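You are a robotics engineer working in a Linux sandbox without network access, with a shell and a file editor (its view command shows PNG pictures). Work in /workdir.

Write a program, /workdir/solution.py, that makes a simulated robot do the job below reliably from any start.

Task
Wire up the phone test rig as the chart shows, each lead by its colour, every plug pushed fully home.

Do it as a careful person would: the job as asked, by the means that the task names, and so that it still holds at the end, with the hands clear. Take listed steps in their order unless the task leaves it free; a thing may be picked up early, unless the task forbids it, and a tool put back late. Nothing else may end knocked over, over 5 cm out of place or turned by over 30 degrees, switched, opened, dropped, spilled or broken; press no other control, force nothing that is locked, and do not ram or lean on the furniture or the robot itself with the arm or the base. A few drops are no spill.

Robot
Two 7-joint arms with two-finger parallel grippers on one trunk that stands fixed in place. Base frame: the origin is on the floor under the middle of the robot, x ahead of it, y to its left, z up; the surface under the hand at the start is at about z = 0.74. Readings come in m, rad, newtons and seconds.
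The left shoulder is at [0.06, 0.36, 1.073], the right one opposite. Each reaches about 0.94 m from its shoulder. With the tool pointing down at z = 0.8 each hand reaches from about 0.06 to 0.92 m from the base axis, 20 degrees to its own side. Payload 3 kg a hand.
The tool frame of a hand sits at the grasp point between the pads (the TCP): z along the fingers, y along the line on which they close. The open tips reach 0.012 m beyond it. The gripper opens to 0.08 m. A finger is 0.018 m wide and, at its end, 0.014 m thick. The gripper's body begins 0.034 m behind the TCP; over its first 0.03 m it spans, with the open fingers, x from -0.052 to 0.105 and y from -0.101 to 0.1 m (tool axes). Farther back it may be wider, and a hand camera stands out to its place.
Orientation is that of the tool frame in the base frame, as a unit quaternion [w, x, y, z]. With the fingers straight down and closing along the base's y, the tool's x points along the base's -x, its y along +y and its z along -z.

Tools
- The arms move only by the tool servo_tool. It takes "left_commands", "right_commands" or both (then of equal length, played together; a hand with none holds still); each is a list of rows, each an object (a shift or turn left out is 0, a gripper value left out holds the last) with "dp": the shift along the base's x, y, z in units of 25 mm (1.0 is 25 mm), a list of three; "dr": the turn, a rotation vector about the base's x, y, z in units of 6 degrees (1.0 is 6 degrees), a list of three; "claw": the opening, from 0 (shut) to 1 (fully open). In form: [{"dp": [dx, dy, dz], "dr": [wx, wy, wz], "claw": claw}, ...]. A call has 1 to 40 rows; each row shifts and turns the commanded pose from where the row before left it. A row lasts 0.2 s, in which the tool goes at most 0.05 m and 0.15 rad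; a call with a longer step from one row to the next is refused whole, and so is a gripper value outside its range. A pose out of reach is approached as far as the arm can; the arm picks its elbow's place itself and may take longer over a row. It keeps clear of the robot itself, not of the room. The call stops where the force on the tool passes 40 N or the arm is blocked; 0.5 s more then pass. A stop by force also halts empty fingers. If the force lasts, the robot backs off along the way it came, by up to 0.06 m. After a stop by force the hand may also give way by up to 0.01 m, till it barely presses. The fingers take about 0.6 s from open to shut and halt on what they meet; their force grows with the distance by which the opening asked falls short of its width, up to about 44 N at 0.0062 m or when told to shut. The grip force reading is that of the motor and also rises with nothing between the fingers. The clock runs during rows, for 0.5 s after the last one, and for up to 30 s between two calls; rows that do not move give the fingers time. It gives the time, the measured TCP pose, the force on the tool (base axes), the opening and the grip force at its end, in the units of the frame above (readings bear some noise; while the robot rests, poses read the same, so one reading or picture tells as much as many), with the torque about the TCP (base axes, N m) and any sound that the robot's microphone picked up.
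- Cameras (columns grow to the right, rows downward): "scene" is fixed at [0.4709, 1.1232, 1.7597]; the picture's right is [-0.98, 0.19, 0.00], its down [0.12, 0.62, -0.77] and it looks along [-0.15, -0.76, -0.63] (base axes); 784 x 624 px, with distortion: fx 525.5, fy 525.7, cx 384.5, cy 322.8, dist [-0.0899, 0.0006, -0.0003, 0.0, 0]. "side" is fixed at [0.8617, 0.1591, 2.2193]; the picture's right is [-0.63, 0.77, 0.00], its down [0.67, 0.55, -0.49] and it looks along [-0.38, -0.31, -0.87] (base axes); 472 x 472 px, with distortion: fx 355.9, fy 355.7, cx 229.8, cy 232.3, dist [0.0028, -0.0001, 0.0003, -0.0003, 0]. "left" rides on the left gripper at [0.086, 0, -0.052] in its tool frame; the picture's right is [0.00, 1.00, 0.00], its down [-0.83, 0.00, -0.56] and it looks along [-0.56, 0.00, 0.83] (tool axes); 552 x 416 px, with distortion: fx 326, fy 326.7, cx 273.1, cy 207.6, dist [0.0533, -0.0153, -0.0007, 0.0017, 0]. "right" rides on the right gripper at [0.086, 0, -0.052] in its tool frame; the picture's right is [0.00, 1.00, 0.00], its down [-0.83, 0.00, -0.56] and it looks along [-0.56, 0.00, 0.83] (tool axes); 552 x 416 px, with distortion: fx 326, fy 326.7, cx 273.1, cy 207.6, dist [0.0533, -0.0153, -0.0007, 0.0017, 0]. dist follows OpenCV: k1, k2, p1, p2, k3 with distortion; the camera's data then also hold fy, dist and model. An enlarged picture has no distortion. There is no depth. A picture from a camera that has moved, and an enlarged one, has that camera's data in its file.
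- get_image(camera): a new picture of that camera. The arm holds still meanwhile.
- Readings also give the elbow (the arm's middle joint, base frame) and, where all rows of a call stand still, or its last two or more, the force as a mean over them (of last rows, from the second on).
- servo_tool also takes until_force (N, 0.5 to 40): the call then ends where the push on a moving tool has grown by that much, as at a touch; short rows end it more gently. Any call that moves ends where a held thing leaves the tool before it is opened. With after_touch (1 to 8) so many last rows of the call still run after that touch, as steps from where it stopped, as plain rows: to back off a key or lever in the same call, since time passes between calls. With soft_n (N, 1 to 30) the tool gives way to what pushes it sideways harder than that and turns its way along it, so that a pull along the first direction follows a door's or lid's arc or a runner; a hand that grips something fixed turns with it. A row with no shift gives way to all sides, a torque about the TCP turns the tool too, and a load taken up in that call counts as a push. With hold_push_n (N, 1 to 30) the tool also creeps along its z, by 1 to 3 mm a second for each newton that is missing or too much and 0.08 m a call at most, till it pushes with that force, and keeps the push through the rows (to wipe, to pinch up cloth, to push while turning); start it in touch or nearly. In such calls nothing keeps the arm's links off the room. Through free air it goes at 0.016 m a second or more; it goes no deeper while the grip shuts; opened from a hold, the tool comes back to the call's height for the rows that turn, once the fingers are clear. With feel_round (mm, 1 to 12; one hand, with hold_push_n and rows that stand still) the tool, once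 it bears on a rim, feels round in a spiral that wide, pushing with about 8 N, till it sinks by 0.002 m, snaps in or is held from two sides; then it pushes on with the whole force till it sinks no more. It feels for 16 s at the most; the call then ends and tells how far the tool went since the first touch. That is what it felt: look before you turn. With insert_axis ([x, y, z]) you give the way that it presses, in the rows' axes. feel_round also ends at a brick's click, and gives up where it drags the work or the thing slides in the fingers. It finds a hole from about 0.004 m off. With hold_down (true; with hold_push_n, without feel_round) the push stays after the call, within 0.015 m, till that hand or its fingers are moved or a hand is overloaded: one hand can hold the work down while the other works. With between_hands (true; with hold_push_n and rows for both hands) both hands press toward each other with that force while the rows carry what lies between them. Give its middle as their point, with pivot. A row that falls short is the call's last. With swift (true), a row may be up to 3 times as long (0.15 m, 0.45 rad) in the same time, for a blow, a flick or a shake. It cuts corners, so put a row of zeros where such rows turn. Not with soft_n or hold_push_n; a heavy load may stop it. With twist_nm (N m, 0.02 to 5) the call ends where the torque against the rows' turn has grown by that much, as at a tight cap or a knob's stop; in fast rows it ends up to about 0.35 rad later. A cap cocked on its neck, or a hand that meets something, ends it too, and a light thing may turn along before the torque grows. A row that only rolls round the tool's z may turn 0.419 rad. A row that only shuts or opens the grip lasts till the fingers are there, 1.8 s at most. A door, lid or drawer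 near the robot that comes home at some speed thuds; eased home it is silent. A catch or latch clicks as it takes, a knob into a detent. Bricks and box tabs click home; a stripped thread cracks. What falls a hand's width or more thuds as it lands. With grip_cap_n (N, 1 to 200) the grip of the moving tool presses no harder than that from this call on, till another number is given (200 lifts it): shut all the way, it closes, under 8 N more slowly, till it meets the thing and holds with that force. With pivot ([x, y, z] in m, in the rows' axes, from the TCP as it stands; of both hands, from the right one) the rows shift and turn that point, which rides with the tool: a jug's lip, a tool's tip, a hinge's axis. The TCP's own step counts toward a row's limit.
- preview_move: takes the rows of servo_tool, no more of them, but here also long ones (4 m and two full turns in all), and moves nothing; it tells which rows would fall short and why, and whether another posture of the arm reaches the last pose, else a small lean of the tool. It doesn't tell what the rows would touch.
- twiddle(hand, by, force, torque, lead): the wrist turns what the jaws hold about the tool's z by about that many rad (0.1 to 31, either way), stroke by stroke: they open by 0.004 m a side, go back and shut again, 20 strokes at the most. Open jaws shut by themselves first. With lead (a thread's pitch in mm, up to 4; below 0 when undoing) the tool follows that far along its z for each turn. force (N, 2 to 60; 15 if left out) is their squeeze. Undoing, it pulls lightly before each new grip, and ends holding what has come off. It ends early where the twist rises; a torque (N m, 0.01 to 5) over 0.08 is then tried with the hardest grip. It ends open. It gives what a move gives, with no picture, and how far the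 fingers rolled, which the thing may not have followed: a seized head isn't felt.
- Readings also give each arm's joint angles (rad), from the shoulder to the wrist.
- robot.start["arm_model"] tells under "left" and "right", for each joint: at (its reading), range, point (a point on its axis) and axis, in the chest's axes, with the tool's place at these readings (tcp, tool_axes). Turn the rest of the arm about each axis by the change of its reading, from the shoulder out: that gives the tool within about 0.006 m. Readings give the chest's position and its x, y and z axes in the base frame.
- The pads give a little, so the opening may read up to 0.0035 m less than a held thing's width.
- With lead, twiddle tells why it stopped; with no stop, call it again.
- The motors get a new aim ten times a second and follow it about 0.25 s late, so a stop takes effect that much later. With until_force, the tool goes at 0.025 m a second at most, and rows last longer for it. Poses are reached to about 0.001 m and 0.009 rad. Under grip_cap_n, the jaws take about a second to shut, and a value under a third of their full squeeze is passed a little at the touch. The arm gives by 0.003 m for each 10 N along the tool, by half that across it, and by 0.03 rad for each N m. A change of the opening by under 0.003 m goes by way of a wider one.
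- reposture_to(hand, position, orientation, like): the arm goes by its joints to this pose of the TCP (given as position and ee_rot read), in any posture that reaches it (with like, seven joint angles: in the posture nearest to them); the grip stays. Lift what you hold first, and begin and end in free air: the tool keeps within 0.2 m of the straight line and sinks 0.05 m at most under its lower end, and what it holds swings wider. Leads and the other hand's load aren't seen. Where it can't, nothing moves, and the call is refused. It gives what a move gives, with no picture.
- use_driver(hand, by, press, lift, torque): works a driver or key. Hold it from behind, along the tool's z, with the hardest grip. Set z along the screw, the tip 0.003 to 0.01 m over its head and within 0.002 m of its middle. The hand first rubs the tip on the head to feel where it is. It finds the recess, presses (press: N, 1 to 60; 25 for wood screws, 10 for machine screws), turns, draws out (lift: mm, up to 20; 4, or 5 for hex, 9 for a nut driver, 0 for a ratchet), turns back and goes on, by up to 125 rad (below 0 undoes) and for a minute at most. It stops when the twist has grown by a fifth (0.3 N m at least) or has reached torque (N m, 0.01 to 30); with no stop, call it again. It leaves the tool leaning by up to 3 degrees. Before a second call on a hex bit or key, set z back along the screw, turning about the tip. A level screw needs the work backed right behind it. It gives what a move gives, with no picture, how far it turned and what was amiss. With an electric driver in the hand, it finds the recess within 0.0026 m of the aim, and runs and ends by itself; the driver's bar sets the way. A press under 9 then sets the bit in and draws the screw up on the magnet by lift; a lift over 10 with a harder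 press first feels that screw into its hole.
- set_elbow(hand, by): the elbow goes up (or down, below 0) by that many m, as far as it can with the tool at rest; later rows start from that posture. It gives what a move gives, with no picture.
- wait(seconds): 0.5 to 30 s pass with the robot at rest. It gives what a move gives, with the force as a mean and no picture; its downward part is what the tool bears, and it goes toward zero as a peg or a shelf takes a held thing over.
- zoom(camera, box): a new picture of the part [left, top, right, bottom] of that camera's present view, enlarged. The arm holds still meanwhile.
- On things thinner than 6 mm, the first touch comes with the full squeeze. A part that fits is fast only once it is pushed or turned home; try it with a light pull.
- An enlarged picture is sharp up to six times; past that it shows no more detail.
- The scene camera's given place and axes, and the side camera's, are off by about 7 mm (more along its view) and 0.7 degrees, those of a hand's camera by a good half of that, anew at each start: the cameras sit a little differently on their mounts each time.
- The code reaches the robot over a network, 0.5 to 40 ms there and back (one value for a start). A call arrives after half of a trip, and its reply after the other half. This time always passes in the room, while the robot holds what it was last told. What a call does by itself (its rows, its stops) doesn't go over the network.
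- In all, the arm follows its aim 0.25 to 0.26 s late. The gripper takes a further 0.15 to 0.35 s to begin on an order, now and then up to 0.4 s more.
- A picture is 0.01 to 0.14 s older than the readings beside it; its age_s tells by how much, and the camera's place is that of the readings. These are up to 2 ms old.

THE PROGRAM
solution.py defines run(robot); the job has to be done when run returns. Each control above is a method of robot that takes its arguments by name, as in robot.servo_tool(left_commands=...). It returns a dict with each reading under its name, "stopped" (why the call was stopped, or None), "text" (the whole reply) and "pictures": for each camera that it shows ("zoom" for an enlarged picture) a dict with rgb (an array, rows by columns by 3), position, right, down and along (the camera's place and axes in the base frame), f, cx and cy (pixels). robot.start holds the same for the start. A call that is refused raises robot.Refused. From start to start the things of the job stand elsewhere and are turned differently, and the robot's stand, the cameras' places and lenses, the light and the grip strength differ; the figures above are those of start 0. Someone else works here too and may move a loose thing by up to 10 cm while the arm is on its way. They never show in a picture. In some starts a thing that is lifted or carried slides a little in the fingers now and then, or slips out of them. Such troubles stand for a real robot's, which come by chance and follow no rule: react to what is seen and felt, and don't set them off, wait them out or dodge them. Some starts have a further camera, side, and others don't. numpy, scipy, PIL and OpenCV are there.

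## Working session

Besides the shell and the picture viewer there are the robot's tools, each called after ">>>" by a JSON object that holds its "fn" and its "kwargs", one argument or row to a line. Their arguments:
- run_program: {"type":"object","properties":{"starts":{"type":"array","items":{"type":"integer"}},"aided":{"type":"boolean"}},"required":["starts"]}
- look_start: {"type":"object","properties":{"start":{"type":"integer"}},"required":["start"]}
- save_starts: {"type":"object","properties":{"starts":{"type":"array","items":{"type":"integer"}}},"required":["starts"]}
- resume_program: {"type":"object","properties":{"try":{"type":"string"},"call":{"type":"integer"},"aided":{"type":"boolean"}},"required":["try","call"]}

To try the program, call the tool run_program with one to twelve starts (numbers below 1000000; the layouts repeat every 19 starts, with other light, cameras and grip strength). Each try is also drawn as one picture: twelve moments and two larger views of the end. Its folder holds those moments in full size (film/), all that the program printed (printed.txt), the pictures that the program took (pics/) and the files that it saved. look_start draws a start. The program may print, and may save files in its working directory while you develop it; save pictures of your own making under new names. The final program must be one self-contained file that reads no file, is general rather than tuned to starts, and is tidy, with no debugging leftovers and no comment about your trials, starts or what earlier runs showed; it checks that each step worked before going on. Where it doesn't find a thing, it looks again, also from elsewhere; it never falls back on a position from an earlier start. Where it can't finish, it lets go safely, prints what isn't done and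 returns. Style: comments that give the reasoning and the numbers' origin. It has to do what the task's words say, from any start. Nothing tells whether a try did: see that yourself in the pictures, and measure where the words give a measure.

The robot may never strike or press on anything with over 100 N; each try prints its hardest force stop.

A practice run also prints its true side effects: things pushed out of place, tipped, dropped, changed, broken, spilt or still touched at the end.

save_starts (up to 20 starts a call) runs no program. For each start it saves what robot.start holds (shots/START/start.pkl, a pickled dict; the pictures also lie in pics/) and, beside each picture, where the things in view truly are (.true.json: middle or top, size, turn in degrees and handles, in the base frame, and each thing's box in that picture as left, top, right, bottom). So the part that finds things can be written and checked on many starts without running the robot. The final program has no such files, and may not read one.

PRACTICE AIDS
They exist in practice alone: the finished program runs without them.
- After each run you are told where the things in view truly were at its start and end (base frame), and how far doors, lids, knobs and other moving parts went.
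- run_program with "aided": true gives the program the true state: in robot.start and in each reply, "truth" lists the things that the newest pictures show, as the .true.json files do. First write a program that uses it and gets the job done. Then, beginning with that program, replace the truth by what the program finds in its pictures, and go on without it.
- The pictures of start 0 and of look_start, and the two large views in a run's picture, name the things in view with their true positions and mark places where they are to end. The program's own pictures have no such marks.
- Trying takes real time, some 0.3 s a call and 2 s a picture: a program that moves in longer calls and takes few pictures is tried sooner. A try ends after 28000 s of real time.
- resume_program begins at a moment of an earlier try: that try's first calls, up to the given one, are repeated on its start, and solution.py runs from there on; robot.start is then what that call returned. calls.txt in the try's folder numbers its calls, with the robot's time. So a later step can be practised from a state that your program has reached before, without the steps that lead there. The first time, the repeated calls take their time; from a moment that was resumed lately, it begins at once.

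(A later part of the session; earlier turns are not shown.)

>>> {"fn": "run_program", "kwargs": {
  "starts": [200,201,202,203,204,205,206,207,208,209,210,211]
}}

```text
start 200: the program ran to its end; ended at 1876 s after 978 calls; force stops 0; side effects: none; picture: runs/032_start200/film.png
truly, at the start (base frame, m): black test lead middle [0.547, 0.261, 0.742]; black plug middle [0.655, 0.323, 0.745], turned -70.0 degrees; black plug middle [0.67, 0.283, 0.745], turned -70.0 degrees; red test lead middle [0.463, 0.184, 0.742]; red plug middle [0.586, 0.2, 0.745], turned -92.0 degrees; red plug middle [0.584, 0.158, 0.745], turned -92.0 degrees; yellow test lead middle [0.489, 0.091, 0.743]; yellow plug middle [0.614, 0.101, 0.745], turned -98.0 degrees; yellow plug middle [0.608, 0.059, 0.745], turned -93.0 degrees; green test lead middle [0.561, 0.051, 0.742]; green plug middle [0.671, 0.072, 0.745], turned -100.0 degrees; green plug middle [0.693, 0.024, 0.745], turned -94.0 degrees; blue test lead middle [0.599, -0.039, 0.742]; blue plug middle [0.719, -0.009, 0.746], turned -86.0 degrees; blue plug middle [0.722, -0.051, 0.746], turned -86.0 degrees; pink test lead middle [0.532, -0.18, 0.742]
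truly, at the end (base frame, m): black test lead middle [0.678, 0.158, 0.763]; black plug middle [0.752, 0.035, 0.776], turned -91.0 degrees; black plug middle [0.752, 0.294, 0.776], turned -89.0 degrees; red test lead middle [0.651, 0.249, 0.759]; red plug middle [0.753, 0.183, 0.776], turned -90.0 degrees; red plug middle [0.753, 0.256, 0.776], turned -90.0 degrees; yellow test lead middle [0.636, 0.078, 0.76]; yellow plug middle [0.753, 0.145, 0.776], turned -90.0 degrees; yellow plug middle [0.752, -0.003, 0.776], turned -90.0 degrees; green test lead middle [0.639, 0.049, 0.759]; green plug middle [0.752, 0.107, 0.776], turned -90.0 degrees; green plug middle [0.752, -0.041, 0.776], turned -90.0 degrees; blue test lead middle [0.646, -0.149, 0.761]; blue plug middle [0.751, -0.223, 0.776], turned -90.0 degrees; blue plug middle [0.751, -0.079, 0.776], turned -90.0 degrees; pink test lead middle [0.635, -0.189, 0.758]
All 18 plugs are home as the chart shows.

start 201: the program ran to its end; ended at 1974 s after 1039 calls; force stops 0; side effects: none; picture: runs/032_start201/film.png
truly, at the start (base frame, m): black test lead middle [0.449, 0.3, 0.742]; black plug middle [0.575, 0.302, 0.745], turned -95.0 degrees; black plug middle [0.566, 0.274, 0.745], turned -91.0 degrees; red test lead middle [0.44, 0.252, 0.755]; red plug middle [0.552, 0.203, 0.745], turned -172.0 degrees; red plug middle [0.538, 0.18, 0.745], turned -29.0 degrees; yellow test lead middle [0.476, 0.086, 0.742]; yellow plug middle [0.596, 0.119, 0.745], turned -85.0 degrees; yellow plug middle [0.6, 0.077, 0.745], turned -85.0 degrees; green test lead middle [0.483, 0.014, 0.742]; green plug middle [0.606, 0.035, 0.745], turned -90.0 degrees; green plug middle [0.606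, -0.007, 0.745], turned -90.0 degrees; blue test lead middle [0.537, -0.119, 0.742]; blue plug middle [0.649, -0.067, 0.746], turned -75.0 degrees; blue plug middle [0.659, -0.108, 0.746], turned -75.0 degrees; pink test lead middle [0.512, -0.236, 0.746]
truly, at the end (base frame, m): black test lead middle [0.62, 0.165, 0.764]; black plug middle [0.703, 0.035, 0.776], turned -90.0 degrees; black plug middle [0.703, 0.294, 0.776], turned -90.0 degrees; red test lead middle [0.589, 0.226, 0.765]; red plug middle [0.703, 0.183, 0.776], turned 89.0 degrees; red plug middle [0.703, 0.256, 0.776], turned 93.0 degrees; yellow test lead middle [0.586, 0.071, 0.759]; yellow plug middle [0.703, 0.145, 0.776], turned -90.0 degrees; yellow plug middle [0.702, -0.003, 0.776], turned -90.0 degrees; green test lead middle [0.586, 0.031, 0.759]; green plug middle [0.702, 0.107, 0.776], turned -90.0 degrees; green plug middle [0.702, -0.041, 0.776], turned -90.0 degrees; blue test lead middle [0.587, -0.164, 0.76]; blue plug middle [0.701, -0.079, 0.776], turned -90.0 degrees; blue plug middle [0.701, -0.223, 0.776], turned -90.0 degrees; pink test lead middle [0.585, -0.191, 0.759]
All 18 plugs are home as the chart shows.

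start 202: the program ran to its end; ended at 2341 s after 1250 calls; force stops 0; side effects: none; picture: runs/032_start202/film.png
truly, at the start (base frame, m): black test lead middle [0.371, 0.337, 0.742]; black plug middle [0.475, 0.406, 0.745], turned -66.0 degrees; black plug middle [0.492, 0.368, 0.745], turned -66.0 degrees; red test lead middle [0.349, 0.234, 0.742]; red plug middle [0.447, 0.31, 0.745], turned -62.0 degrees; red plug middle [0.467, 0.273, 0.745], turned -62.0 degrees; yellow test lead middle [0.366, 0.171, 0.742]; yellow plug middle [0.478, 0.225, 0.745], turned -74.0 degrees; yellow plug middle [0.49, 0.184, 0.745], turned -74.0 degrees; green test lead middle [0.407, 0.072, 0.744]; green plug middle [0.524, 0.119, 0.745], turned -78.0 degrees; green plug middle [0.53, 0.077, 0.746], turned -74.0 degrees; blue test lead middle [0.373, 0.073, 0.747]; blue plug middle [0.491, 0.045, 0.746], turned 81.0 degrees; blue plug middle [0.475, 0.012, 0.746], turned 59.0 degrees; pink test lead middle [0.435, 0.024, 0.743]
truly, at the end (base frame, m): black test lead middle [0.52, 0.264, 0.764]; black plug middle [0.603, 0.135, 0.776], turned -90.0 degrees; black plug middle [0.603, 0.394, 0.776], turned -90.0 degrees; red test lead middle [0.482, 0.322, 0.76]; red plug middle [0.603, 0.356, 0.776], turned -90.0 degrees; red plug middle [0.603, 0.283, 0.776], turned -90.0 degrees; yellow test lead middle [0.486, 0.168, 0.761]; yellow plug middle [0.603, 0.245, 0.776], turned -90.0 degrees; yellow plug middle [0.603, 0.097, 0.776], turned -90.0 degrees; green test lead middle [0.507, 0.09, 0.763]; green plug middle [0.603, 0.207, 0.776], turned -90.0 degrees; green plug middle [0.603, 0.059, 0.776], turned -90.0 degrees; blue test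 lead middle [0.51, -0.004, 0.763]; blue plug middle [0.601, 0.021, 0.776], turned 90.0 degrees; blue plug middle [0.601, -0.123, 0.776], turned 90.0 degrees; pink test lead middle [0.494, -0.059, 0.761]
All 18 plugs are home as the chart shows.

start 203: the program ran to its end; ended at 1792 s after 891 calls; force stops 0; side effects: none; picture: runs/032_start203/film.png
truly, at the start (base frame, m): black test lead middle [0.49, 0.421, 0.742]; black plug middle [0.613, 0.401, 0.745], turned -109.0 degrees; black plug middle [0.599, 0.361, 0.745], turned -109.0 degrees; red test lead middle [0.53, 0.3, 0.742]; red plug middle [0.651, 0.326, 0.745], turned -88.0 degrees; red plug middle [0.653, 0.284, 0.745], turned -88.0 degrees; yellow test lead middle [0.474, 0.173, 0.742]; yellow plug middle [0.595, 0.2, 0.745], turned -88.0 degrees; yellow plug middle [0.597, 0.158, 0.745], turned -88.0 degrees; green test lead middle [0.534, 0.058, 0.743]; green plug middle [0.646, 0.114, 0.745], turned -73.0 degrees; green plug middle [0.656, 0.073, 0.745], turned -74.0 degrees; blue test lead middle [0.459, 0.005, 0.743]; blue plug middle [0.58, 0.024, 0.747], turned -92.0 degrees; blue plug middle [0.58, -0.016, 0.746], turned -95.0 degrees; pink test lead middle [0.451, -0.051, 0.755]
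truly, at the end (base frame, m): black test lead middle [0.617, 0.215, 0.773]; black plug middle [0.702, 0.085, 0.776], turned -90.0 degrees; black plug middle [0.702, 0.344, 0.776], turned -90.0 degrees; red test lead middle [0.582, 0.273, 0.757]; red plug middle [0.702, 0.306, 0.776], turned -90.0 degrees; red plug middle [0.702, 0.233, 0.776], turned -90.0 degrees; yellow test lead middle [0.586, 0.121, 0.758]; yellow plug middle [0.702, 0.195, 0.776], turned -90.0 degrees; yellow plug middle [0.702, 0.047, 0.776], turned -90.0 degrees; green test lead middle [0.61, 0.054, 0.774]; green plug middle [0.702, 0.157, 0.776], turned -90.0 degrees; green plug middle [0.702, 0.009, 0.776], turned -90.0 degrees; blue test lead middle [0.628, -0.063, 0.78]; blue plug middle [0.701, -0.173, 0.776], turned -90.0 degrees; blue plug middle [0.701, -0.029, 0.776], turned -90.0 degrees; pink test lead middle [0.587, -0.139, 0.763]
All 18 plugs are home as the chart shows.

start 204: the program ran to its end; ended at 1827 s after 926 calls; force stops 0; side effects: none; picture: runs/032_start204/film.png
truly, at the start (base frame, m): black test lead middle [0.594, 0.51, 0.742]; black plug middle [0.718, 0.513, 0.745], turned -98.0 degrees; black plug middle [0.712, 0.472, 0.745], turned -98.0 degrees; red test lead middle [0.588, 0.381, 0.742]; red plug middle [0.706, 0.422, 0.745], turned -81.0 degrees; red plug middle [0.713, 0.38, 0.745], turned -81.0 degrees; yellow test lead middle [0.578, 0.232, 0.745]; yellow plug middle [0.697, 0.282, 0.745], turned -76.0 degrees; yellow plug middle [0.698, 0.239, 0.745], turned -74.0 degrees; green test lead middle [0.565, 0.203, 0.743]; green plug middle [0.69, 0.182, 0.745], turned -105.0 degrees; green plug middle [0.671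, 0.144, 0.745], turned -107.0 degrees; blue test lead middle [0.585, 0.099, 0.742]; blue plug middle [0.708, 0.088, 0.746], turned -105.0 degrees; blue plug middle [0.697, 0.048, 0.746], turned -105.0 degrees; pink test lead middle [0.495, -0.022, 0.742]
truly, at the end (base frame, m): black test lead middle [0.66, 0.318, 0.765]; black plug middle [0.753, 0.185, 0.776], turned -90.0 degrees; black plug middle [0.753, 0.444, 0.776], turned -90.0 degrees; red test lead middle [0.644, 0.33, 0.758]; red plug middle [0.753, 0.406, 0.776], turned -90.0 degrees; red plug middle [0.753, 0.333, 0.776], turned -90.0 degrees; yellow test lead middle [0.636, 0.22, 0.758]; yellow plug middle [0.753, 0.295, 0.776], turned -90.0 degrees; yellow plug middle [0.753, 0.147, 0.776], turned -90.0 degrees; green test lead middle [0.638, 0.171, 0.757]; green plug middle [0.753, 0.257, 0.776], turned -90.0 degrees; green plug middle [0.753, 0.109, 0.776], turned -90.0 degrees; blue test lead middle [0.646, 0.0, 0.761]; blue plug middle [0.751, -0.073, 0.776], turned -90.0 degrees; blue plug middle [0.751, 0.071, 0.776], turned -90.0 degrees; pink test lead middle [0.636, -0.039, 0.757]
All 18 plugs are home as the chart shows.

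start 205: the program ran to its end; ended at 1774 s after 924 calls; force stops 0; side effects: none; picture: runs/032_start205/film.png
truly, at the start (base frame, m): black test lead middle [0.562, 0.366, 0.742]; black plug middle [0.678, 0.411, 0.745], turned -79.0 degrees; black plug middle [0.686, 0.37, 0.745], turned -79.0 degrees; red test lead middle [0.483, 0.213, 0.743]; red plug middle [0.605, 0.241, 0.746], turned -87.0 degrees; red plug middle [0.607, 0.198, 0.745], turned -87.0 degrees; yellow test lead middle [0.599, 0.25, 0.742]; yellow plug middle [0.713, 0.201, 0.745], turned -123.0 degrees; yellow plug middle [0.691, 0.166, 0.745], turned -123.0 degrees; green test lead middle [0.556, 0.058, 0.742]; green plug middle [0.679, 0.075, 0.745], turned -92.0 degrees; green plug middle [0.678, 0.033, 0.745], turned -92.0 degrees; blue test lead middle [0.554, -0.106, 0.744]; blue plug middle [0.641, -0.021, 0.746], turned -57.0 degrees; blue plug middle [0.668, -0.056, 0.746], turned -59.0 degrees; pink test lead middle [0.559, -0.159, 0.742]
truly, at the end (base frame, m): black test lead middle [0.671, 0.215, 0.767]; black plug middle [0.752, 0.085, 0.776], turned -90.0 degrees; black plug middle [0.752, 0.344, 0.776], turned -90.0 degrees; red test lead middle [0.633, 0.255, 0.758]; red plug middle [0.752, 0.306, 0.776], turned -90.0 degrees; red plug middle [0.752, 0.233, 0.776], turned -90.0 degrees; yellow test lead middle [0.637, 0.111, 0.76]; yellow plug middle [0.752, 0.195, 0.776], turned -90.0 degrees; yellow plug middle [0.752, 0.047, 0.776], turned -90.0 degrees; green test lead middle [0.636, 0.082, 0.758]; green plug middle [0.752, 0.157, 0.776], turned -90.0 degrees; green plug middle [0.752, 0.009, 0.776], turned -90.0 degrees;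 blue test lead middle [0.638, -0.115, 0.76]; blue plug middle [0.751, -0.029, 0.776], turned -90.0 degrees; blue plug middle [0.751, -0.173, 0.776], turned -90.0 degrees; pink test lead middle [0.636, -0.138, 0.757]
All 18 plugs are home as the chart shows.

start 206: the program ran to its end; ended at 2055 s after 1070 calls; force stops 1, the hardest at 40 N; side effects: none; picture: runs/032_start206/film.png
truly, at the start (base frame, m): black test lead middle [0.455, 0.372, 0.742]; black plug middle [0.539, 0.463, 0.745], turned -52.0 degrees; black plug middle [0.566, 0.43, 0.745], turned -54.0 degrees; red test lead middle [0.378, 0.289, 0.743]; red plug middle [0.493, 0.314, 0.746], turned -89.0 degrees; red plug middle [0.503, 0.303, 0.745], turned -77.0 degrees; yellow test lead middle [0.408, 0.222, 0.742]; yellow plug middle [0.532, 0.222, 0.745], turned -100.0 degrees; yellow plug middle [0.525, 0.181, 0.745], turned -100.0 degrees; green test lead middle [0.409, 0.125, 0.742]; green plug middle [0.531, 0.149, 0.745], turned -89.0 degrees; green plug middle [0.532, 0.107, 0.745], turned -89.0 degrees; blue test lead middle [0.373, 0.022, 0.744]; blue plug middle [0.491, 0.07, 0.746], turned -75.0 degrees; blue plug middle [0.491, 0.03, 0.746], turned -77.0 degrees; pink test lead middle [0.38, -0.045, 0.744]
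truly, at the end (base frame, m): black test lead middle [0.515, 0.265, 0.768]; black plug middle [0.603, 0.135, 0.776], turned -90.0 degrees; black plug middle [0.603, 0.394, 0.776], turned -90.0 degrees; red test lead middle [0.491, 0.302, 0.753]; red plug middle [0.603, 0.283, 0.776], turned -90.0 degrees; red plug middle [0.603, 0.356, 0.776], turned -90.0 degrees; yellow test lead middle [0.486, 0.17, 0.759]; yellow plug middle [0.603, 0.245, 0.776], turned -90.0 degrees; yellow plug middle [0.602, 0.097, 0.776], turned -90.0 degrees; green test lead middle [0.487, 0.128, 0.758]; green plug middle [0.603, 0.207, 0.776], turned -90.0 degrees; green plug middle [0.602, 0.059, 0.776], turned -89.0 degrees; blue test lead middle [0.498, -0.051, 0.76]; blue plug middle [0.601, -0.123, 0.776], turned -90.0 degrees; blue plug middle [0.601, 0.021, 0.776], turned -90.0 degrees; pink test lead middle [0.486, -0.088, 0.757]
All 18 plugs are home as the chart shows.

start 207: the program ran to its end; ended at 1996 s after 1070 calls; force stops 1, the hardest at 40 N; side effects: none; picture: runs/032_start207/film.png
truly, at the start (base frame, m): black test lead middle [0.445, 0.222, 0.742]; black plug middle [0.547, 0.292, 0.745], turned -65.0 degrees; black plug middle [0.565, 0.254, 0.745], turned -65.0 degrees; red test lead middle [0.375, 0.054, 0.743]; red plug middle [0.496, 0.087, 0.745], turned -87.0 degrees; red plug middle [0.498, 0.012, 0.745], turned -102.0 degrees; yellow test lead middle [0.445, 0.074, 0.744]; yellow plug middle [0.562, 0.101, 0.745], turned -82.0 degrees; yellow plug middle [0.569, 0.059, 0.745], turned -81.0 degrees; green test lead middle [0.462, 0.013, 0.742]; green plug middle [0.582, -0.008, 0.745], turned -108.0 degrees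; green plug middle [0.572, -0.049, 0.745], turned -110.0 degrees; blue test lead middle [0.495, -0.11, 0.742]; blue plug middle [0.618, -0.12, 0.746], turned -104.0 degrees; blue plug middle [0.607, -0.161, 0.746], turned -105.0 degrees; pink test lead middle [0.452, -0.236, 0.742]
truly, at the end (base frame, m): black test lead middle [0.561, 0.116, 0.77]; black plug middle [0.652, -0.015, 0.776], turned -90.0 degrees; black plug middle [0.653, 0.244, 0.776], turned -90.0 degrees; red test lead middle [0.539, 0.152, 0.756]; red plug middle [0.652, 0.133, 0.776], turned -89.0 degrees; red plug middle [0.653, 0.206, 0.776], turned -90.0 degrees; yellow test lead middle [0.545, 0.051, 0.759]; yellow plug middle [0.652, 0.095, 0.776], turned -91.0 degrees; yellow plug middle [0.652, -0.053, 0.776], turned -90.0 degrees; green test lead middle [0.54, -0.036, 0.757]; green plug middle [0.652, 0.057, 0.776], turned -90.0 degrees; green plug middle [0.652, -0.091, 0.776], turned -90.0 degrees; blue test lead middle [0.535, -0.201, 0.758]; blue plug middle [0.651, -0.129, 0.776], turned -90.0 degrees; blue plug middle [0.651, -0.273, 0.776], turned -90.0 degrees; pink test lead middle [0.536, -0.24, 0.758]
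All 18 plugs are home as the chart shows.

start 208: the program ran to its end; ended at 1576 s after 772 calls; force stops 0; side effects: none; picture: runs/032_start208/film.png
truly, at the start (base frame, m): black test lead middle [0.561, 0.245, 0.742]; black plug middle [0.675, 0.297, 0.745], turned -75.0 degrees; black plug middle [0.685, 0.256, 0.745], turned -75.0 degrees; red test lead middle [0.528, 0.12, 0.742]; red plug middle [0.643, 0.167, 0.745], turned -78.0 degrees; red plug middle [0.652, 0.125, 0.745], turned -78.0 degrees; yellow test lead middle [0.479, 0.053, 0.743]; yellow plug middle [0.614, 0.068, 0.745], turned -93.0 degrees; yellow plug middle [0.586, 0.005, 0.746], turned -93.0 degrees; green test lead middle [0.585, 0.021, 0.742]; green plug middle [0.7, 0.066, 0.745], turned -81.0 degrees; green plug middle [0.71, 0.026, 0.745], turned -77.0 degrees; blue test lead middle [0.585, -0.087, 0.742]; blue plug middle [0.704, -0.058, 0.746], turned -86.0 degrees; blue plug middle [0.707, -0.1, 0.746], turned -86.0 degrees; pink test lead middle [0.54, -0.2, 0.742]
truly, at the end (base frame, m): black test lead middle [0.66, 0.118, 0.766]; black plug middle [0.752, -0.015, 0.776], turned -90.0 degrees; black plug middle [0.752, 0.244, 0.776], turned -90.0 degrees; red test lead middle [0.643, 0.13, 0.758]; red plug middle [0.752, 0.206, 0.776], turned -90.0 degrees; red plug middle [0.752, 0.133, 0.776], turned -90.0 degrees; yellow test lead middle [0.636, 0.017, 0.758]; yellow plug middle [0.752, 0.095, 0.776], turned -90.0 degrees; yellow plug middle [0.752, -0.053, 0.776], turned -90.0 degrees; green test lead middle [0.636, -0.016, 0.759]; green plug middle [0.753, 0.057, 0.776], turned -90.0 degrees; green plug middle [0.752, -0.091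, 0.776], turned -90.0 degrees; blue test lead middle [0.646, -0.198, 0.758]; blue plug middle [0.751, -0.273, 0.776], turned -90.0 degrees; blue plug middle [0.751, -0.129, 0.776], turned -90.0 degrees; pink test lead middle [0.635, -0.237, 0.759]
All 18 plugs are home as the chart shows.

start 209: the program ran to its end; ended at 2201 s after 1136 calls; force stops 1, the hardest at 40 N; side effects: none; picture: runs/032_start209/film.png
truly, at the start (base frame, m): black test lead middle [0.514, 0.303, 0.743]; black plug middle [0.621, 0.37, 0.745], turned -66.0 degrees; black plug middle [0.633, 0.329, 0.745], turned -66.0 degrees; red test lead middle [0.504, 0.247, 0.744]; red plug middle [0.621, 0.289, 0.745], turned -79.0 degrees; red plug middle [0.629, 0.248, 0.745], turned -81.0 degrees; yellow test lead middle [0.53, 0.177, 0.743]; yellow plug middle [0.653, 0.183, 0.745], turned -101.0 degrees; yellow plug middle [0.651, 0.155, 0.746], turned -89.0 degrees; green test lead middle [0.538, 0.156, 0.745]; green plug middle [0.649, 0.099, 0.745], turned -124.0 degrees; green plug middle [0.623, 0.067, 0.745], turned -123.0 degrees; blue test lead middle [0.51, -0.008, 0.742]; blue plug middle [0.633, -0.019, 0.746], turned -105.0 degrees; blue plug middle [0.622, -0.059, 0.746], turned -105.0 degrees; pink test lead middle [0.526, -0.152, 0.742]
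truly, at the end (base frame, m): black test lead middle [0.629, 0.217, 0.769]; black plug middle [0.702, 0.085, 0.776], turned -90.0 degrees; black plug middle [0.703, 0.344, 0.776], turned -90.0 degrees; red test lead middle [0.639, 0.3, 0.774]; red plug middle [0.703, 0.233, 0.776], turned -90.0 degrees; red plug middle [0.703, 0.306, 0.776], turned -90.0 degrees; yellow test lead middle [0.589, 0.101, 0.76]; yellow plug middle [0.703, 0.195, 0.776], turned -90.0 degrees; yellow plug middle [0.703, 0.047, 0.776], turned -90.0 degrees; green test lead middle [0.587, 0.086, 0.759]; green plug middle [0.703, 0.157, 0.776], turned -90.0 degrees; green plug middle [0.702, 0.009, 0.776], turned -90.0 degrees; blue test lead middle [0.588, -0.115, 0.761]; blue plug middle [0.701, -0.029, 0.776], turned -90.0 degrees; blue plug middle [0.701, -0.173, 0.776], turned -90.0 degrees; pink test lead middle [0.586, -0.138, 0.757]
All 18 plugs are home as the chart shows.

start 210: the program ran to its end; ended at 2728 s after 1509 calls; force stops 1, the hardest at 40 N; side effects: none; picture: runs/032_start210/film.png
truly, at the start (base frame, m): black test lead middle [0.568, 0.457, 0.742]; black plug middle [0.686, 0.497, 0.745], turned -81.0 degrees; black plug middle [0.693, 0.456, 0.745], turned -81.0 degrees; red test lead middle [0.5, 0.352, 0.742]; red plug middle [0.623, 0.375, 0.745], turned -89.0 degrees; red plug middle [0.624, 0.333, 0.745], turned -89.0 degrees; yellow test lead middle [0.553, 0.225, 0.743]; yellow plug middle [0.657, 0.295, 0.745], turned -67.0 degrees; yellow plug middle [0.676, 0.25, 0.745], turned -68.0 degrees; green test lead middle [0.545, 0.258, 0.745]; green plug middle [0.643, 0.181, 0.746], turned 56.0 degrees; green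 plug middle [0.614, 0.164, 0.745], turned 30.0 degrees; blue test lead middle [0.542, 0.005, 0.743]; blue plug middle [0.642, 0.075, 0.746], turned -64.0 degrees; blue plug middle [0.661, 0.038, 0.746], turned -64.0 degrees; pink test lead middle [0.552, -0.041, 0.743]
truly, at the end (base frame, m): black test lead middle [0.659, 0.306, 0.764]; black plug middle [0.752, 0.185, 0.776], turned -90.0 degrees; black plug middle [0.752, 0.444, 0.776], turned -90.0 degrees; red test lead middle [0.669, 0.304, 0.767]; red plug middle [0.752, 0.406, 0.776], turned -90.0 degrees; red plug middle [0.752, 0.333, 0.776], turned -90.0 degrees; yellow test lead middle [0.657, 0.217, 0.76]; yellow plug middle [0.752, 0.147, 0.776], turned -90.0 degrees; yellow plug middle [0.752, 0.295, 0.776], turned -90.0 degrees; green test lead middle [0.644, 0.191, 0.763]; green plug middle [0.752, 0.109, 0.776], turned 90.0 degrees; green plug middle [0.752, 0.257, 0.776], turned 90.0 degrees; blue test lead middle [0.696, 0.009, 0.79]; blue plug middle [0.751, 0.071, 0.776], turned -90.0 degrees; blue plug middle [0.751, -0.073, 0.776], turned -90.0 degrees; pink test lead middle [0.637, -0.049, 0.765]
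All 18 plugs are home as the chart shows.

start 211: the program ran to its end; ended at 1993 s after 1022 calls; force stops 0; side effects: none; picture: runs/032_start211/film.png
truly, at the start (base frame, m): black test lead middle [0.451, 0.348, 0.742]; black plug middle [0.57, 0.314, 0.745], turned -116.0 degrees; black plug middle [0.552, 0.276, 0.745], turned -116.0 degrees; red test lead middle [0.492, 0.265, 0.742]; red plug middle [0.609, 0.224, 0.745], turned -119.0 degrees; red plug middle [0.589, 0.187, 0.745], turned -119.0 degrees; yellow test lead middle [0.547, 0.089, 0.742]; yellow plug middle [0.666, 0.126, 0.745], turned -83.0 degrees; yellow plug middle [0.672, 0.085, 0.745], turned -83.0 degrees; green test lead middle [0.481, -0.049, 0.745]; green plug middle [0.576, 0.035, 0.746], turned -57.0 degrees; green plug middle [0.594, -0.004, 0.746], turned -57.0 degrees; blue test lead middle [0.54, -0.056, 0.743]; blue plug middle [0.663, -0.057, 0.746], turned -100.0 degrees; blue plug middle [0.656, -0.098, 0.746], turned -99.0 degrees; pink test lead middle [0.485, -0.162, 0.742]
truly, at the end (base frame, m): black test lead middle [0.603, 0.154, 0.761]; black plug middle [0.702, 0.294, 0.776], turned -90.0 degrees; black plug middle [0.702, 0.035, 0.776], turned -90.0 degrees; red test lead middle [0.582, 0.217, 0.758]; red plug middle [0.702, 0.256, 0.776], turned -90.0 degrees; red plug middle [0.702, 0.183, 0.776], turned -90.0 degrees; yellow test lead middle [0.592, 0.089, 0.758]; yellow plug middle [0.702, 0.145, 0.776], turned -90.0 degrees; yellow plug middle [0.702, -0.003, 0.776], turned -90.0 degrees; green test lead middle [0.615, -0.001, 0.77]; green plug middle [0.702, -0.041, 0.776], turned -90.0 degrees; green plug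 middle [0.702, 0.107, 0.776], turned -89.0 degrees; blue test lead middle [0.613, -0.116, 0.76]; blue plug middle [0.701, -0.223, 0.776], turned -90.0 degrees; blue plug middle [0.701, -0.079, 0.776], turned -90.0 degrees; pink test lead middle [0.59, -0.189, 0.757]
All 18 plugs are home as the chart shows.
```

```bash
cd /workdir; python3 summ.py 032 '*' 2>&1 | cut -c1-330; cat t31.py
```

```text
## 032_start200 All 18 plugs are home as the chart shows. E2
  red@220: g0.9 OK | g0.1 <stop force tool changed by as much> | g2.8H P6 | g4.9H <stop force tool changed by as much> | g3.4H P8
  blue@655: g1.3 OK | g10.6 P1 | g1.5 OK
  black@871: g0.0 OK | g5.3 P7 | g0.9 OK
  red@1092: g16.0H P14 <stop force tool changed by as much> <shake off> | g12.4 q0.18 OK
  CHECK PROGRAMMER USB purple 0.69 [-0.2, -1.5, 4.3]
  press@1233: ~HUB_12V ok E
## 032_start201 All 18 plugs are home as the chart shows. E8
  red@41: g28.2H P26 <red cable cannot be reached>
  blue@527: g0.6 OK | g16.4H P4 | g0.7 OK
  white@654: g0.0 OK | unseen P4 | g0.0 OK
  purple@818: g6.4 P8 | g4.9H OK | g3.1 OK
  red@968: g54.5H P26 <red cable cannot be reached> | g54.5H P24 <red cable cannot be reached> | g53.2H P24 | g30.7H P11 | g32.6H P9 <shake off> | g0.0 OK | g13.0H P5 <missed red cable> | g6.7H OK
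  press@1319: ~HUB_12V ok E
## 032_start202 All 18 plugs are home as the chart shows. E19
  white@138: g0.0 OK | g5.7 P3 <shake off> | g0.9 OK
  pink@501: g1.5 OK | g21.2 P3 | g0.7 OK
  blue@624: g20.1H P5 | g28.6H P38 <blue cable cannot be reached>
  red@685: g31.1H P3 | g0.5 OK <shake off> | g13.7 P2 | g1.6 OK
  green@877: g3.6H <stop force tool changed by as much> | g3.6H P16 | g5.9H q0.13 OK | g0.2 OK
  blue@1150: g0.0 OK | g- P26 <blue cable cannot be reached> | g- P18 <blue cable cannot be reached> | g- P20 <stop force tool changed by as much> | g- P31 <blue cable cannot be reached> | g- P28 <stop force tool changed by as much> | g- P26 <stop force tool changed by as much> <shake off> |
  lift@1423: ~PROGRAMMER_UART pop! OK E
  blue@1513: g- P19 <shake off> | g2.0 OK
  press@1692: ~HUB_12V ok E
## 032_start203 All 18 plugs are home as the chart shows. E4
  red@41: g0.7 no(-2.6) OK | g0.6 OK
  green@504: g0.8 OK | g- P15 <green cable cannot be reached>
  green@838: g- P12 <stop force tool changed by as much> <shake off> | unseen P4 <shake off> | g1.3 <stop force tool changed by as much> | g0.5 P3 <stop force tool changed by as much> <shake off> | g0.1 OK
  CHECK PROGRAMMER UART blue 0.57 [-0.5, 0.2, -4.6]
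  press@1154: ~HUB_12V ok E
## 032_start204 All 18 plugs are home as the chart shows. E3
  purple@316: g0.0 OK | g8.3H P6 <shake off> | g2.2 OK
  blue@667: g6.6 P2 | g0.9 OK | g0.8 OK
  green@813: g8.9 P3 | g0.2 OK | g8.4H P6 <stop force tool changed by as much> <shake off> | g1.8 OK
  CHECK HUB 2 purple 0.69 [-2.3, -4.0, 10.6]
  redo@1131: ~HUB_2 pop! OK
  press@1159: ~HUB_12V ok E
## 032_start205 All 18 plugs are home as the chart shows. E3
  yellow@532: g4.6H OK | g21.0H P4 | g0.4 OK
  blue@668: g0.0 OK | unseen P4 | g0.6 OK
  white@833: g14.0H <white cable cannot be reached>
  white@941: g14.3H P16 | g0.0 OK | g0.0 OK
  press@1103: ~HUB_12V ok E
## 032_start206 All 18 plugs are home as the chart shows. E17
  pink@41: g4.8 no(-1.1) OK | g2.5 OK
  red@274: g37.5H P4 <shake off> | g1.7 OK | g1.6 OK
  yellow@435: g1.0 OK | g29.9H P2 | g0.1 OK
  green@650: g1.5 OK | unseen P8 40N | unseen P8 <stop force tool changed by as much> <shake off> | g0.9 OK
  white@989: g0.0 OK | g15.2 P5 <shake off> | g1.7 q0.17 OK
  purple@1163: g1.9 OK | g10.3H P10 <shake off> | g5.6H thud! <stop held thing left tool; command> | g1.6 q0.14 OK E
  CHECK PROGRAMMER USB purple 0.68 [-0.5, 2.8, -9.7]
  redo@1376: ~PROGRAMMER_USB pop! OK
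  press@1409: ~HUB_12V ok E
## 032_start207 All 18 plugs are home as the chart shows. E9
  red@228: g3.7H OK | g3.8H OK <shake off>
  green@351: g1.2 OK | g9.8H P14 <green cable cannot be reached>
  purple@416: g1.2 OK | g0.0 <stop held thing left tool; command> | g0.0 OK
  pink@719: g0.4 OK | unseen P7 <shake off> | g3.4H OK
  white@904: g10.7H P15 <white cable cannot be reached>
  green@921: g9.8H P6 <missed green cable> | g9.9H P15 <stop force tool changed by as much> | g5.0 OK
  white@1050: g10.8H P16 40N <missed white cable> | g10.7H P18 | g0.0 OK | g17.0 P4 <missed white cable> | g17.1 P5 <shake off> | g0.0 OK
  press@1350: ~HUB_12V ok E
## 032_start208 All 18 plugs are home as the chart shows. E5
  pink@678: g13.3 P5 | g0.8 OK | g0.6 OK
  press@920: ~HUB_12V ok E
## 032_start209 All 18 plugs are home as the chart shows. E9
  yellow@41: g5.3 P1 | g0.2 OK | g1.6 OK
  green@185: g2.4 OK | g9.5H P4 <stop force tool changed by as much> <shake off> | g3.2H OK
  black@432: g0.2 OK | g3.8H q0.18 OK
  red@635: g21.0H P6 | g4.5 OK <shake off> | g15.6H P3 <shake off> | g25.4H P7 <stop force tool changed by as much> | g5.0H no(-1.8) no(-0.4) no(-1.5) no(-0.9) no(-0.4) no(-0.0) <red did not snap into SUPPLY +> | g10.6H P3
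  blue@1092: g1.8 OK | g16.7H P4 | g0.0 OK
  orange@1325: g4.5 OK | g15.4H P5 40N | g0.7 OK
  press@1547: ~HUB_12V ok E
## 032_start210 All 18 plugs are home as the chart shows. E6
  pink@406: <pink was not there a closer look> | P3 | <pink was not there a closer look> | g4.3 OK | <pink was not there a closer look> | P4 | g4.5 OK
  blue@591: g5.0 P12 | g5.6H <closed 0.0095 m blue> | g25.4H P13 | g5.9H OK | g3.3H <closed 0.0168 m blue> | g3.2H P5 <shake off> <out of reach> <shake off> <out of reach> <shake off> <out of reach> <shake off> <out of reach> | unseen thud! P10 <missed blue cable> | g5.9 <closed 0.0176 m blue>
  white@1002: g11.2 P2 40N | g9.6H P3 | <white was not there a closer look> | P7
  yellow@1135: g2.5 OK | g14.1H P19 <yellow cable cannot be reached>
  green@1188: g6.6 P13 <green cable cannot be reached>
  blue@1204: g4.8 P31 <blue cable cannot be reached>
  white@1221: <white was not there a closer look> | g0.0 OK | <white was not there a closer look> | g0.0 OK
  yellow@1348: g15.7H P22 <yellow cable cannot be reached>
  green@1364: g6.4 <landed 0.009 m too high> | g1.7 OK | g1.4 OK
  blue@1488: g13.3 P16 |
  lift@1529: ~PROGRAMMER_UART pop! OK
  blue@1610: g0.0 <closed 0.0164 m blue>
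  yellow@1639: g31.1H P20 <missed yellow cable> | g28.3H P24 <stop force tool changed by as much> <shake off>
  blue@1745: g0.0 P7 <shake off> | g0.0 q0.13 q0.06 <blue could not be made out in> <shake off> | g0.0 OK
  press@2082: ~HUB_12V ok E
## 032_start211 All 18 plugs are home as the chart shows. E7
  green@333: g44.0H P17 <green cable cannot be reached>
  pink@441: g3.7 OK | g7.3 P12 <shake off> | g8.2H P8 <shake off> | g0.5 q-0.08 q-0.09 <pink could not be made out in> | g34.7H P11 <shake off>
  white@740: g0.0 OK | g1.3 <landed 0.007 m too high> | g13.0 P10 | g1.6 OK
  purple@912: g0.0 OK | g5.4H P4 <shake off> | g3.6 OK
  press@1354: ~HUB_12V ok E
from off import *
# t31.py run... : the last inspection views, squared up into one strip of the whole rig per run
rows=[]
for run in sys.argv[1:]:
    V=[l for l in views(run) if l.tag.startswith('close -0.0280')][-6:]; parts=[]
    for k,l in enumerate(V):
        v=l.get(); y0=SOCKETS[3*k].place[1]+0.016; y1=SOCKETS[3*k+2].place[1]-0.016; s=0.00042
        parts.append(u8(1.25*v.sample(v.rgb,grid([0.008,y0,SOCKET_Z+0.004],-s*X,-s*Y,125,int((y0-y1)/s)),cv2.BORDER_CONSTANT)))
    im=np.hstack(parts).copy(); cv2.putText(im,run[4:],(2,122),0,.45,(255,255,0),1); rows.append(im)
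save('v/a.png',np.vstack(rows))
```

```bash
cd /workdir; rm -f v/a.png; python3 t31.py $(cd runs; ls -d 032_*) && python3 -c "
from PIL import Image; print(Image.open('v/a.png').size)"
```

```text
(1777, 1500)
```

View /workdir/v/a.png

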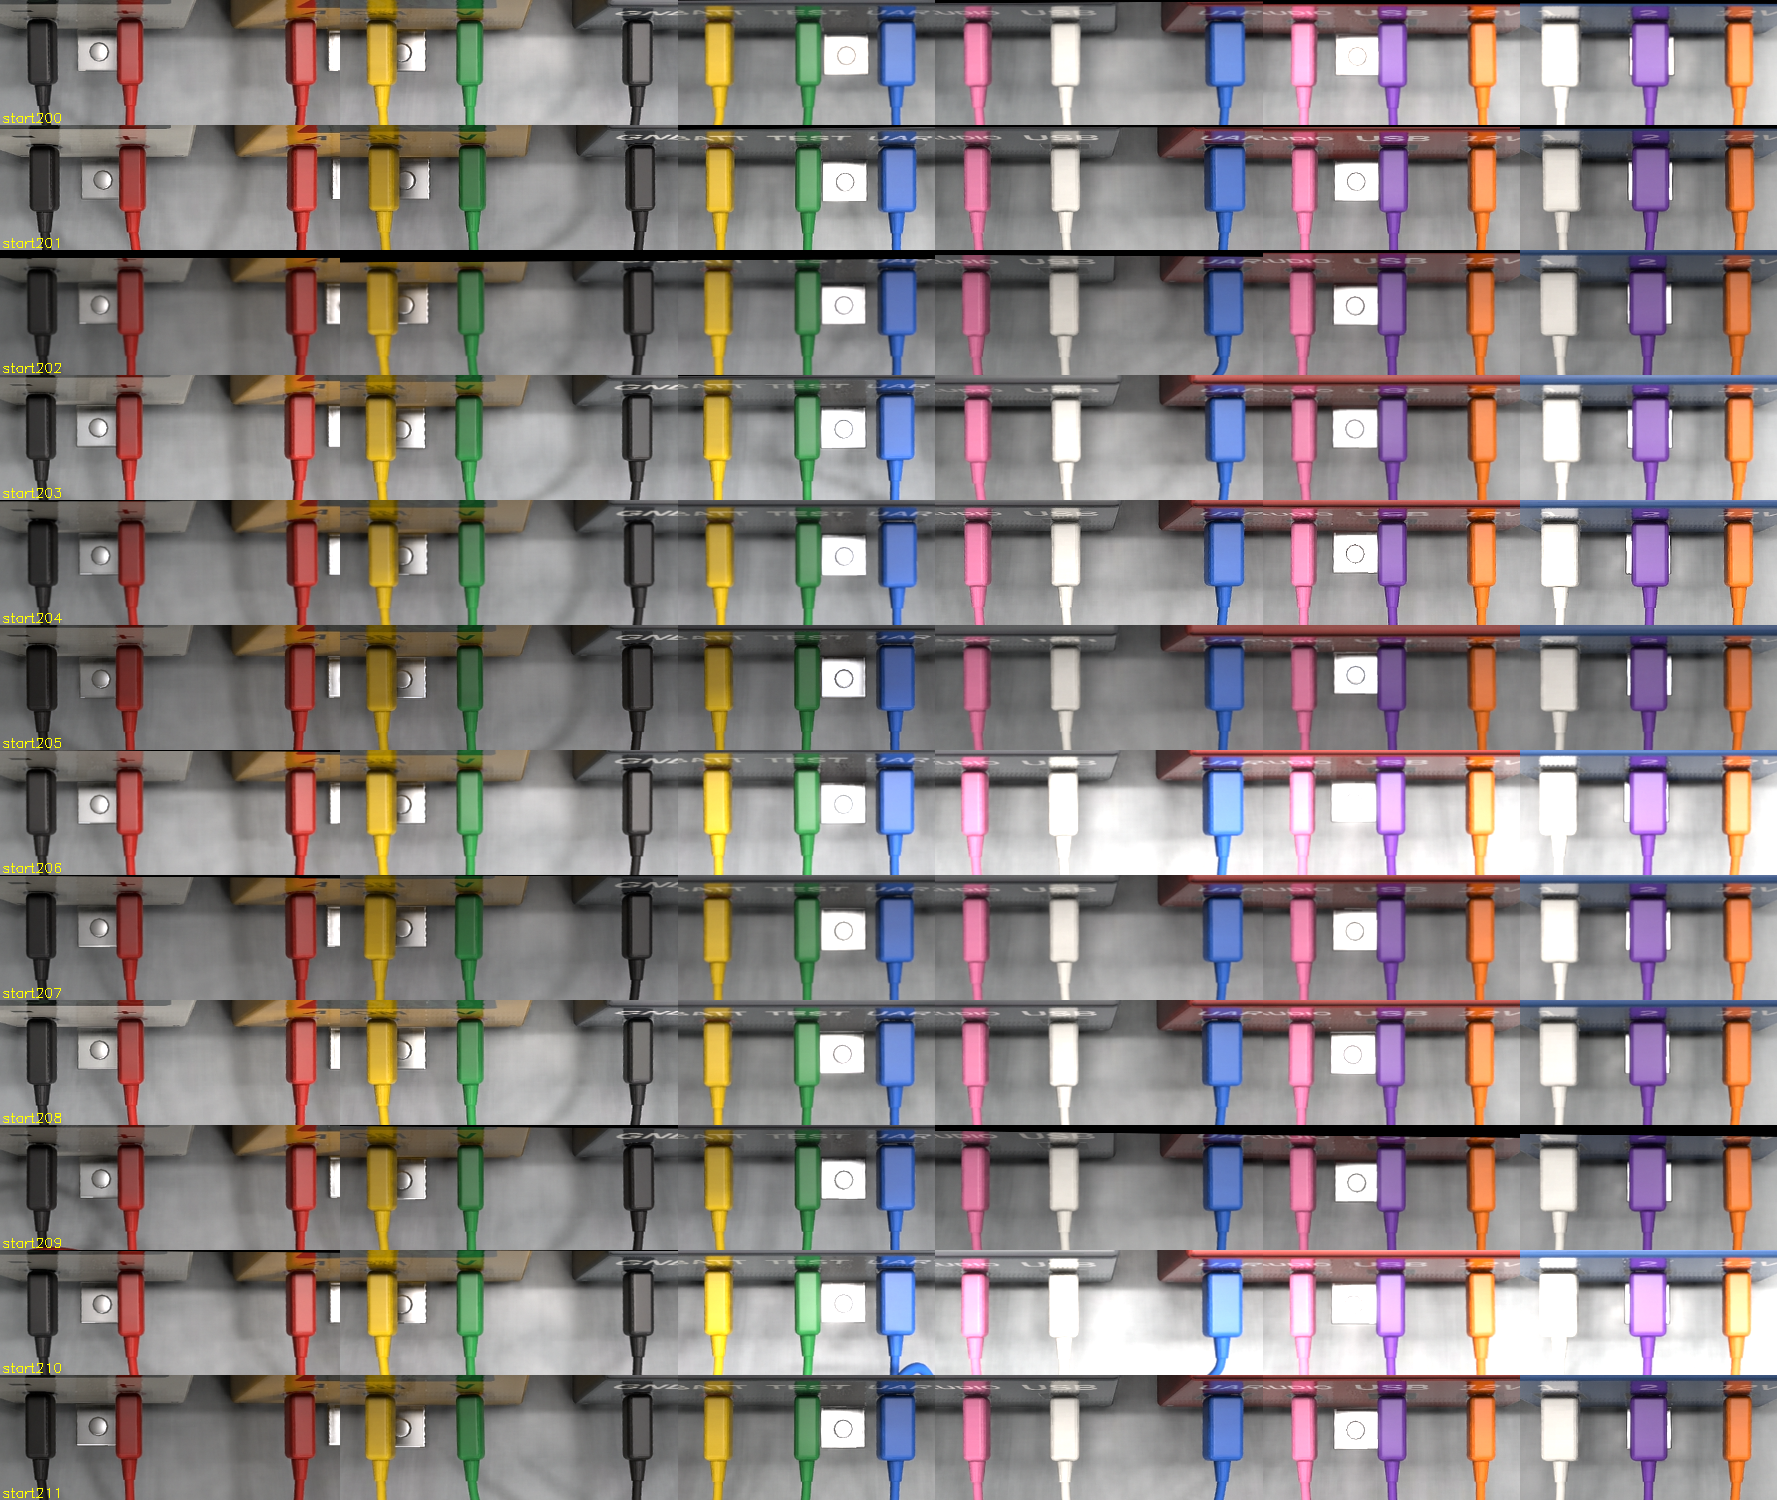

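```bash
cd /workdir; cat sh.py; grep -n "=====\|FOUND\|CLOSE\|TROUBLE\|GAUGE" runs/032_start210/log.txt | sed -n '/pink 1 /,/yellow 1 /p' | cut -c1-170 | head -90
```

```text
from off import *
# sh.py run_start:t[:t...] ... : the last overview (or close map with c) before each time, with the logged plans drawn
ims=[]
for spec in sys.argv[1:]:
  run,*ts=spec.split(':')
  L=open(f'runs/{run}/log.txt').read().splitlines()
  V=views(run); idx=[i for i,l in enumerate(L) if l.startswith('VIEW')]
  T=[];t=0
  for l in L:
      if l.startswith('   .'): t=float(l.split()[2])
      T.append(t)
  for tt in ts:
    kind='close' if tt.endswith('c') else 'side' if tt.endswith('s') else 'over'; tt=float(tt.rstrip('cs'))
    c=[(i,v) for i,v in zip(idx,V) if v.tag.startswith(kind)]
    i,l=([x for x in c if T[x[0]]>=tt] or c[-1:])[0]
    v=l.get()
    if kind=='side':
        im=cv2.resize(u8(v.rgb*1.15),(400,300),interpolation=cv2.INTER_AREA)
    else:
        cy=v.pose.p[1]; s=0.001; x0=0.02; 
        if kind=='close': cen=np.array(l.tag.split()[1:3],float); s=0.0004; x0=cen[0]+0.06; cy=cen[1]
        im=u8(v.sample(v.rgb,grid([x0,cy+200*s,0.005],-s*X,-s*Y,300,400),cv2.BORDER_CONSTANT)*1.15)
        px=lambda p:(int((cy-p[1])/s+200),int((x0-p[0])/s))
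        for j in range(i+1,len(L)):
            if L[j].startswith('====='): break
            if L[j].startswith('PULL'):
                a,b=[json.loads(x) for x in re.findall(r'\[.*?\]',L[j])]
                cv2.arrowedLine(im,px(a),px(b),(255,0,255),1,tipLength=.1); cv2.circle(im,px(a),4,(255,0,255),1)
            if L[j].startswith('CLOSE'):
                cv2.circle(im,px(json.loads(re.findall(r'\[.*?\]',L[j])[0])),3,(0,255,255),1)
    cv2.putText(im,'%s t%d'%(run[4:],T[i]),(2,296),0,.45,(255,255,0),1); ims.append(im)
save('v/a.png',tile(ims,min(4,len(ims))))
325:===== pink 1 406.8
329:FOUND pink [(0.69, [-0.105, -0.519], 1, 'audio'), (0.68, [-0.082, -0.469], 1, 'audio')]
333:TROUBLE the pink plug was not there on a closer look
334:===== pink 2 414.3
338:FOUND pink [(0.69, [-0.083, -0.469], 2, 'audio'), (0.66, [-0.105, -0.519], 2, 'audio')]
366:===== pink 3 451.4
370:FOUND pink [(0.65, [-0.114, -0.466], 0, 'audio')]
374:TROUBLE the pink plug was not there on a closer look
375:===== pink 4 457.8
379:FOUND pink [(0.68, [-0.113, -0.467], -1, 'audio'), (0.45, [-0.112, -0.518], -4, 'audio')]
383:CLOSE pink 0.7468 [-0.1132, -0.4668] -0.191 FIXTURE AUDIO grip (4.3, 0.019, 0, 20) True 
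392:GAUGE 0.007 0.0091
408:===== pink 1 501.5
412:FOUND pink [(0.7, [-0.076, -0.542], -24, 'audio')]
416:TROUBLE the pink plug was not there on a closer look
417:===== pink 2 507.4
421:FOUND pink [(0.7, [-0.077, -0.542], -24, 'audio')]
447:===== pink 3 543.8
451:FOUND pink [(0.67, [-0.165, -0.507], -38, 'audio')]
455:CLOSE pink 0.7692 [-0.1653, -0.5075] -39.1234 PROGRAMMER AUDIO grip (4.5, 0.019, -39, 20) True 
463:GAUGE 0.007 0.0093
481:===== blue 1 591.1
485:FOUND blue [(0.8, [-0.078, -0.384], 24, 'uart'), (0.77, [-0.096, -0.36], 45, 'uart')]
489:CLOSE blue 0.922 [-0.0778, -0.3837] 23.6459 FIXTURE UART grip (5.0, 0.0306, -8, 20) False 
516:===== blue 2 635.5
526:FOUND blue [(0.29, [-0.168, -0.438], 78, 'uart')]
530:CLOSE blue 0.7883 [-0.1667, -0.4371] 68.9324 FIXTURE UART grip (5.6, 0.0346, 101, 20) False HIGH
539:GAUGE 0.009 0.0095
540:TROUBLE the fingers closed to 0.0095 m on the blue plug
546:===== blue 3 673.7
550:FOUND blue [(0.62, [-0.162, -0.433], 77, 'uart'), (0.57, [-0.153, -0.452], 49, 'uart')]
554:CLOSE blue 0.8397 [-0.1613, -0.4324] 77.3873 FIXTURE UART grip (25.4, 0.0346, 109, 20) False HIGH
581:===== blue 4 721.0
585:FOUND blue [(0.57, [-0.185, -0.537], 79, 'uart'), (0.34, [-0.209, -0.566], 84, 'uart')]
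589:CLOSE blue 0.6062 [-0.2063, -0.5656] 83.6459 PROGRAMMER UART grip (5.9, 0.0308, 64, 20) False HIGH
596:GAUGE 0.009 0.014
613:===== blue 1 768.0
617:FOUND blue [(0.57, [-0.161, -0.539], 13, 'uart')]
621:CLOSE blue 0.6976 [-0.1582, -0.5387] 14.5225 FIXTURE UART grip (3.3, 0.024, 15, 20) False HIGH
630:GAUGE 0.009 0.0168
632:TROUBLE the fingers closed to 0.0168 m on the blue plug
638:===== blue 2 793.7
642:FOUND blue [(0.46, [-0.159, -0.541], 3, 'uart')]
646:CLOSE blue 0.6623 [-0.1555, -0.5412] 3.3423 FIXTURE UART grip (3.2, 0.024, 3, 20) False HIGH
727:===== blue 3 912.4
746:FOUND blue []
768:TROUBLE the fingers missed the blue cable
774:===== blue 4 969.7
782:FOUND blue [(0.69, [-0.13, -0.289], -148, 'uart')]
786:CLOSE blue 0.5407 [-0.1266, -0.2893] -145.9893 FIXTURE UART grip (5.9, 0.02, 34, 0) False 
795:GAUGE 0.009 0.0176
797:TROUBLE the fingers closed to 0.0176 m on the blue plug
803:===== white 1 1002.6
807:FOUND white [(0.31, [-0.138, -0.619], -12, 'usb-c')]
811:CLOSE white 0.2855 [-0.1394, -0.6191] -11.9882 FIXTURE USB grip (11.2, 0.0316, 20, 20) False 
836:===== white 2 1042.5
840:FOUND white [(0.45, [-0.127, -0.555], -4, 'usb-c'), (0.44, [-0.128, -0.621], 1, 'usb-c')]
844:CLOSE white 0.2987 [-0.1328, -0.6209] -2.8648 FIXTURE USB grip (9.6, 0.021, -3, 20) False HIGH
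870:===== white 3 1082.2
877:FOUND white [(0.65, [-0.146, -0.557], -26, 'usb-c'), (0.63, [-0.199, -0.602], -49, 'usb-c')]
881:TROUBLE the white plug was not there on a closer look
882:===== white 4 1091.5
889:FOUND white [(0.68, [-0.199, -0.602], -49, 'usb-c'), (0.66, [-0.148, -0.557], -26, 'usb-c')]
921:===== yellow 1 1135.3
```

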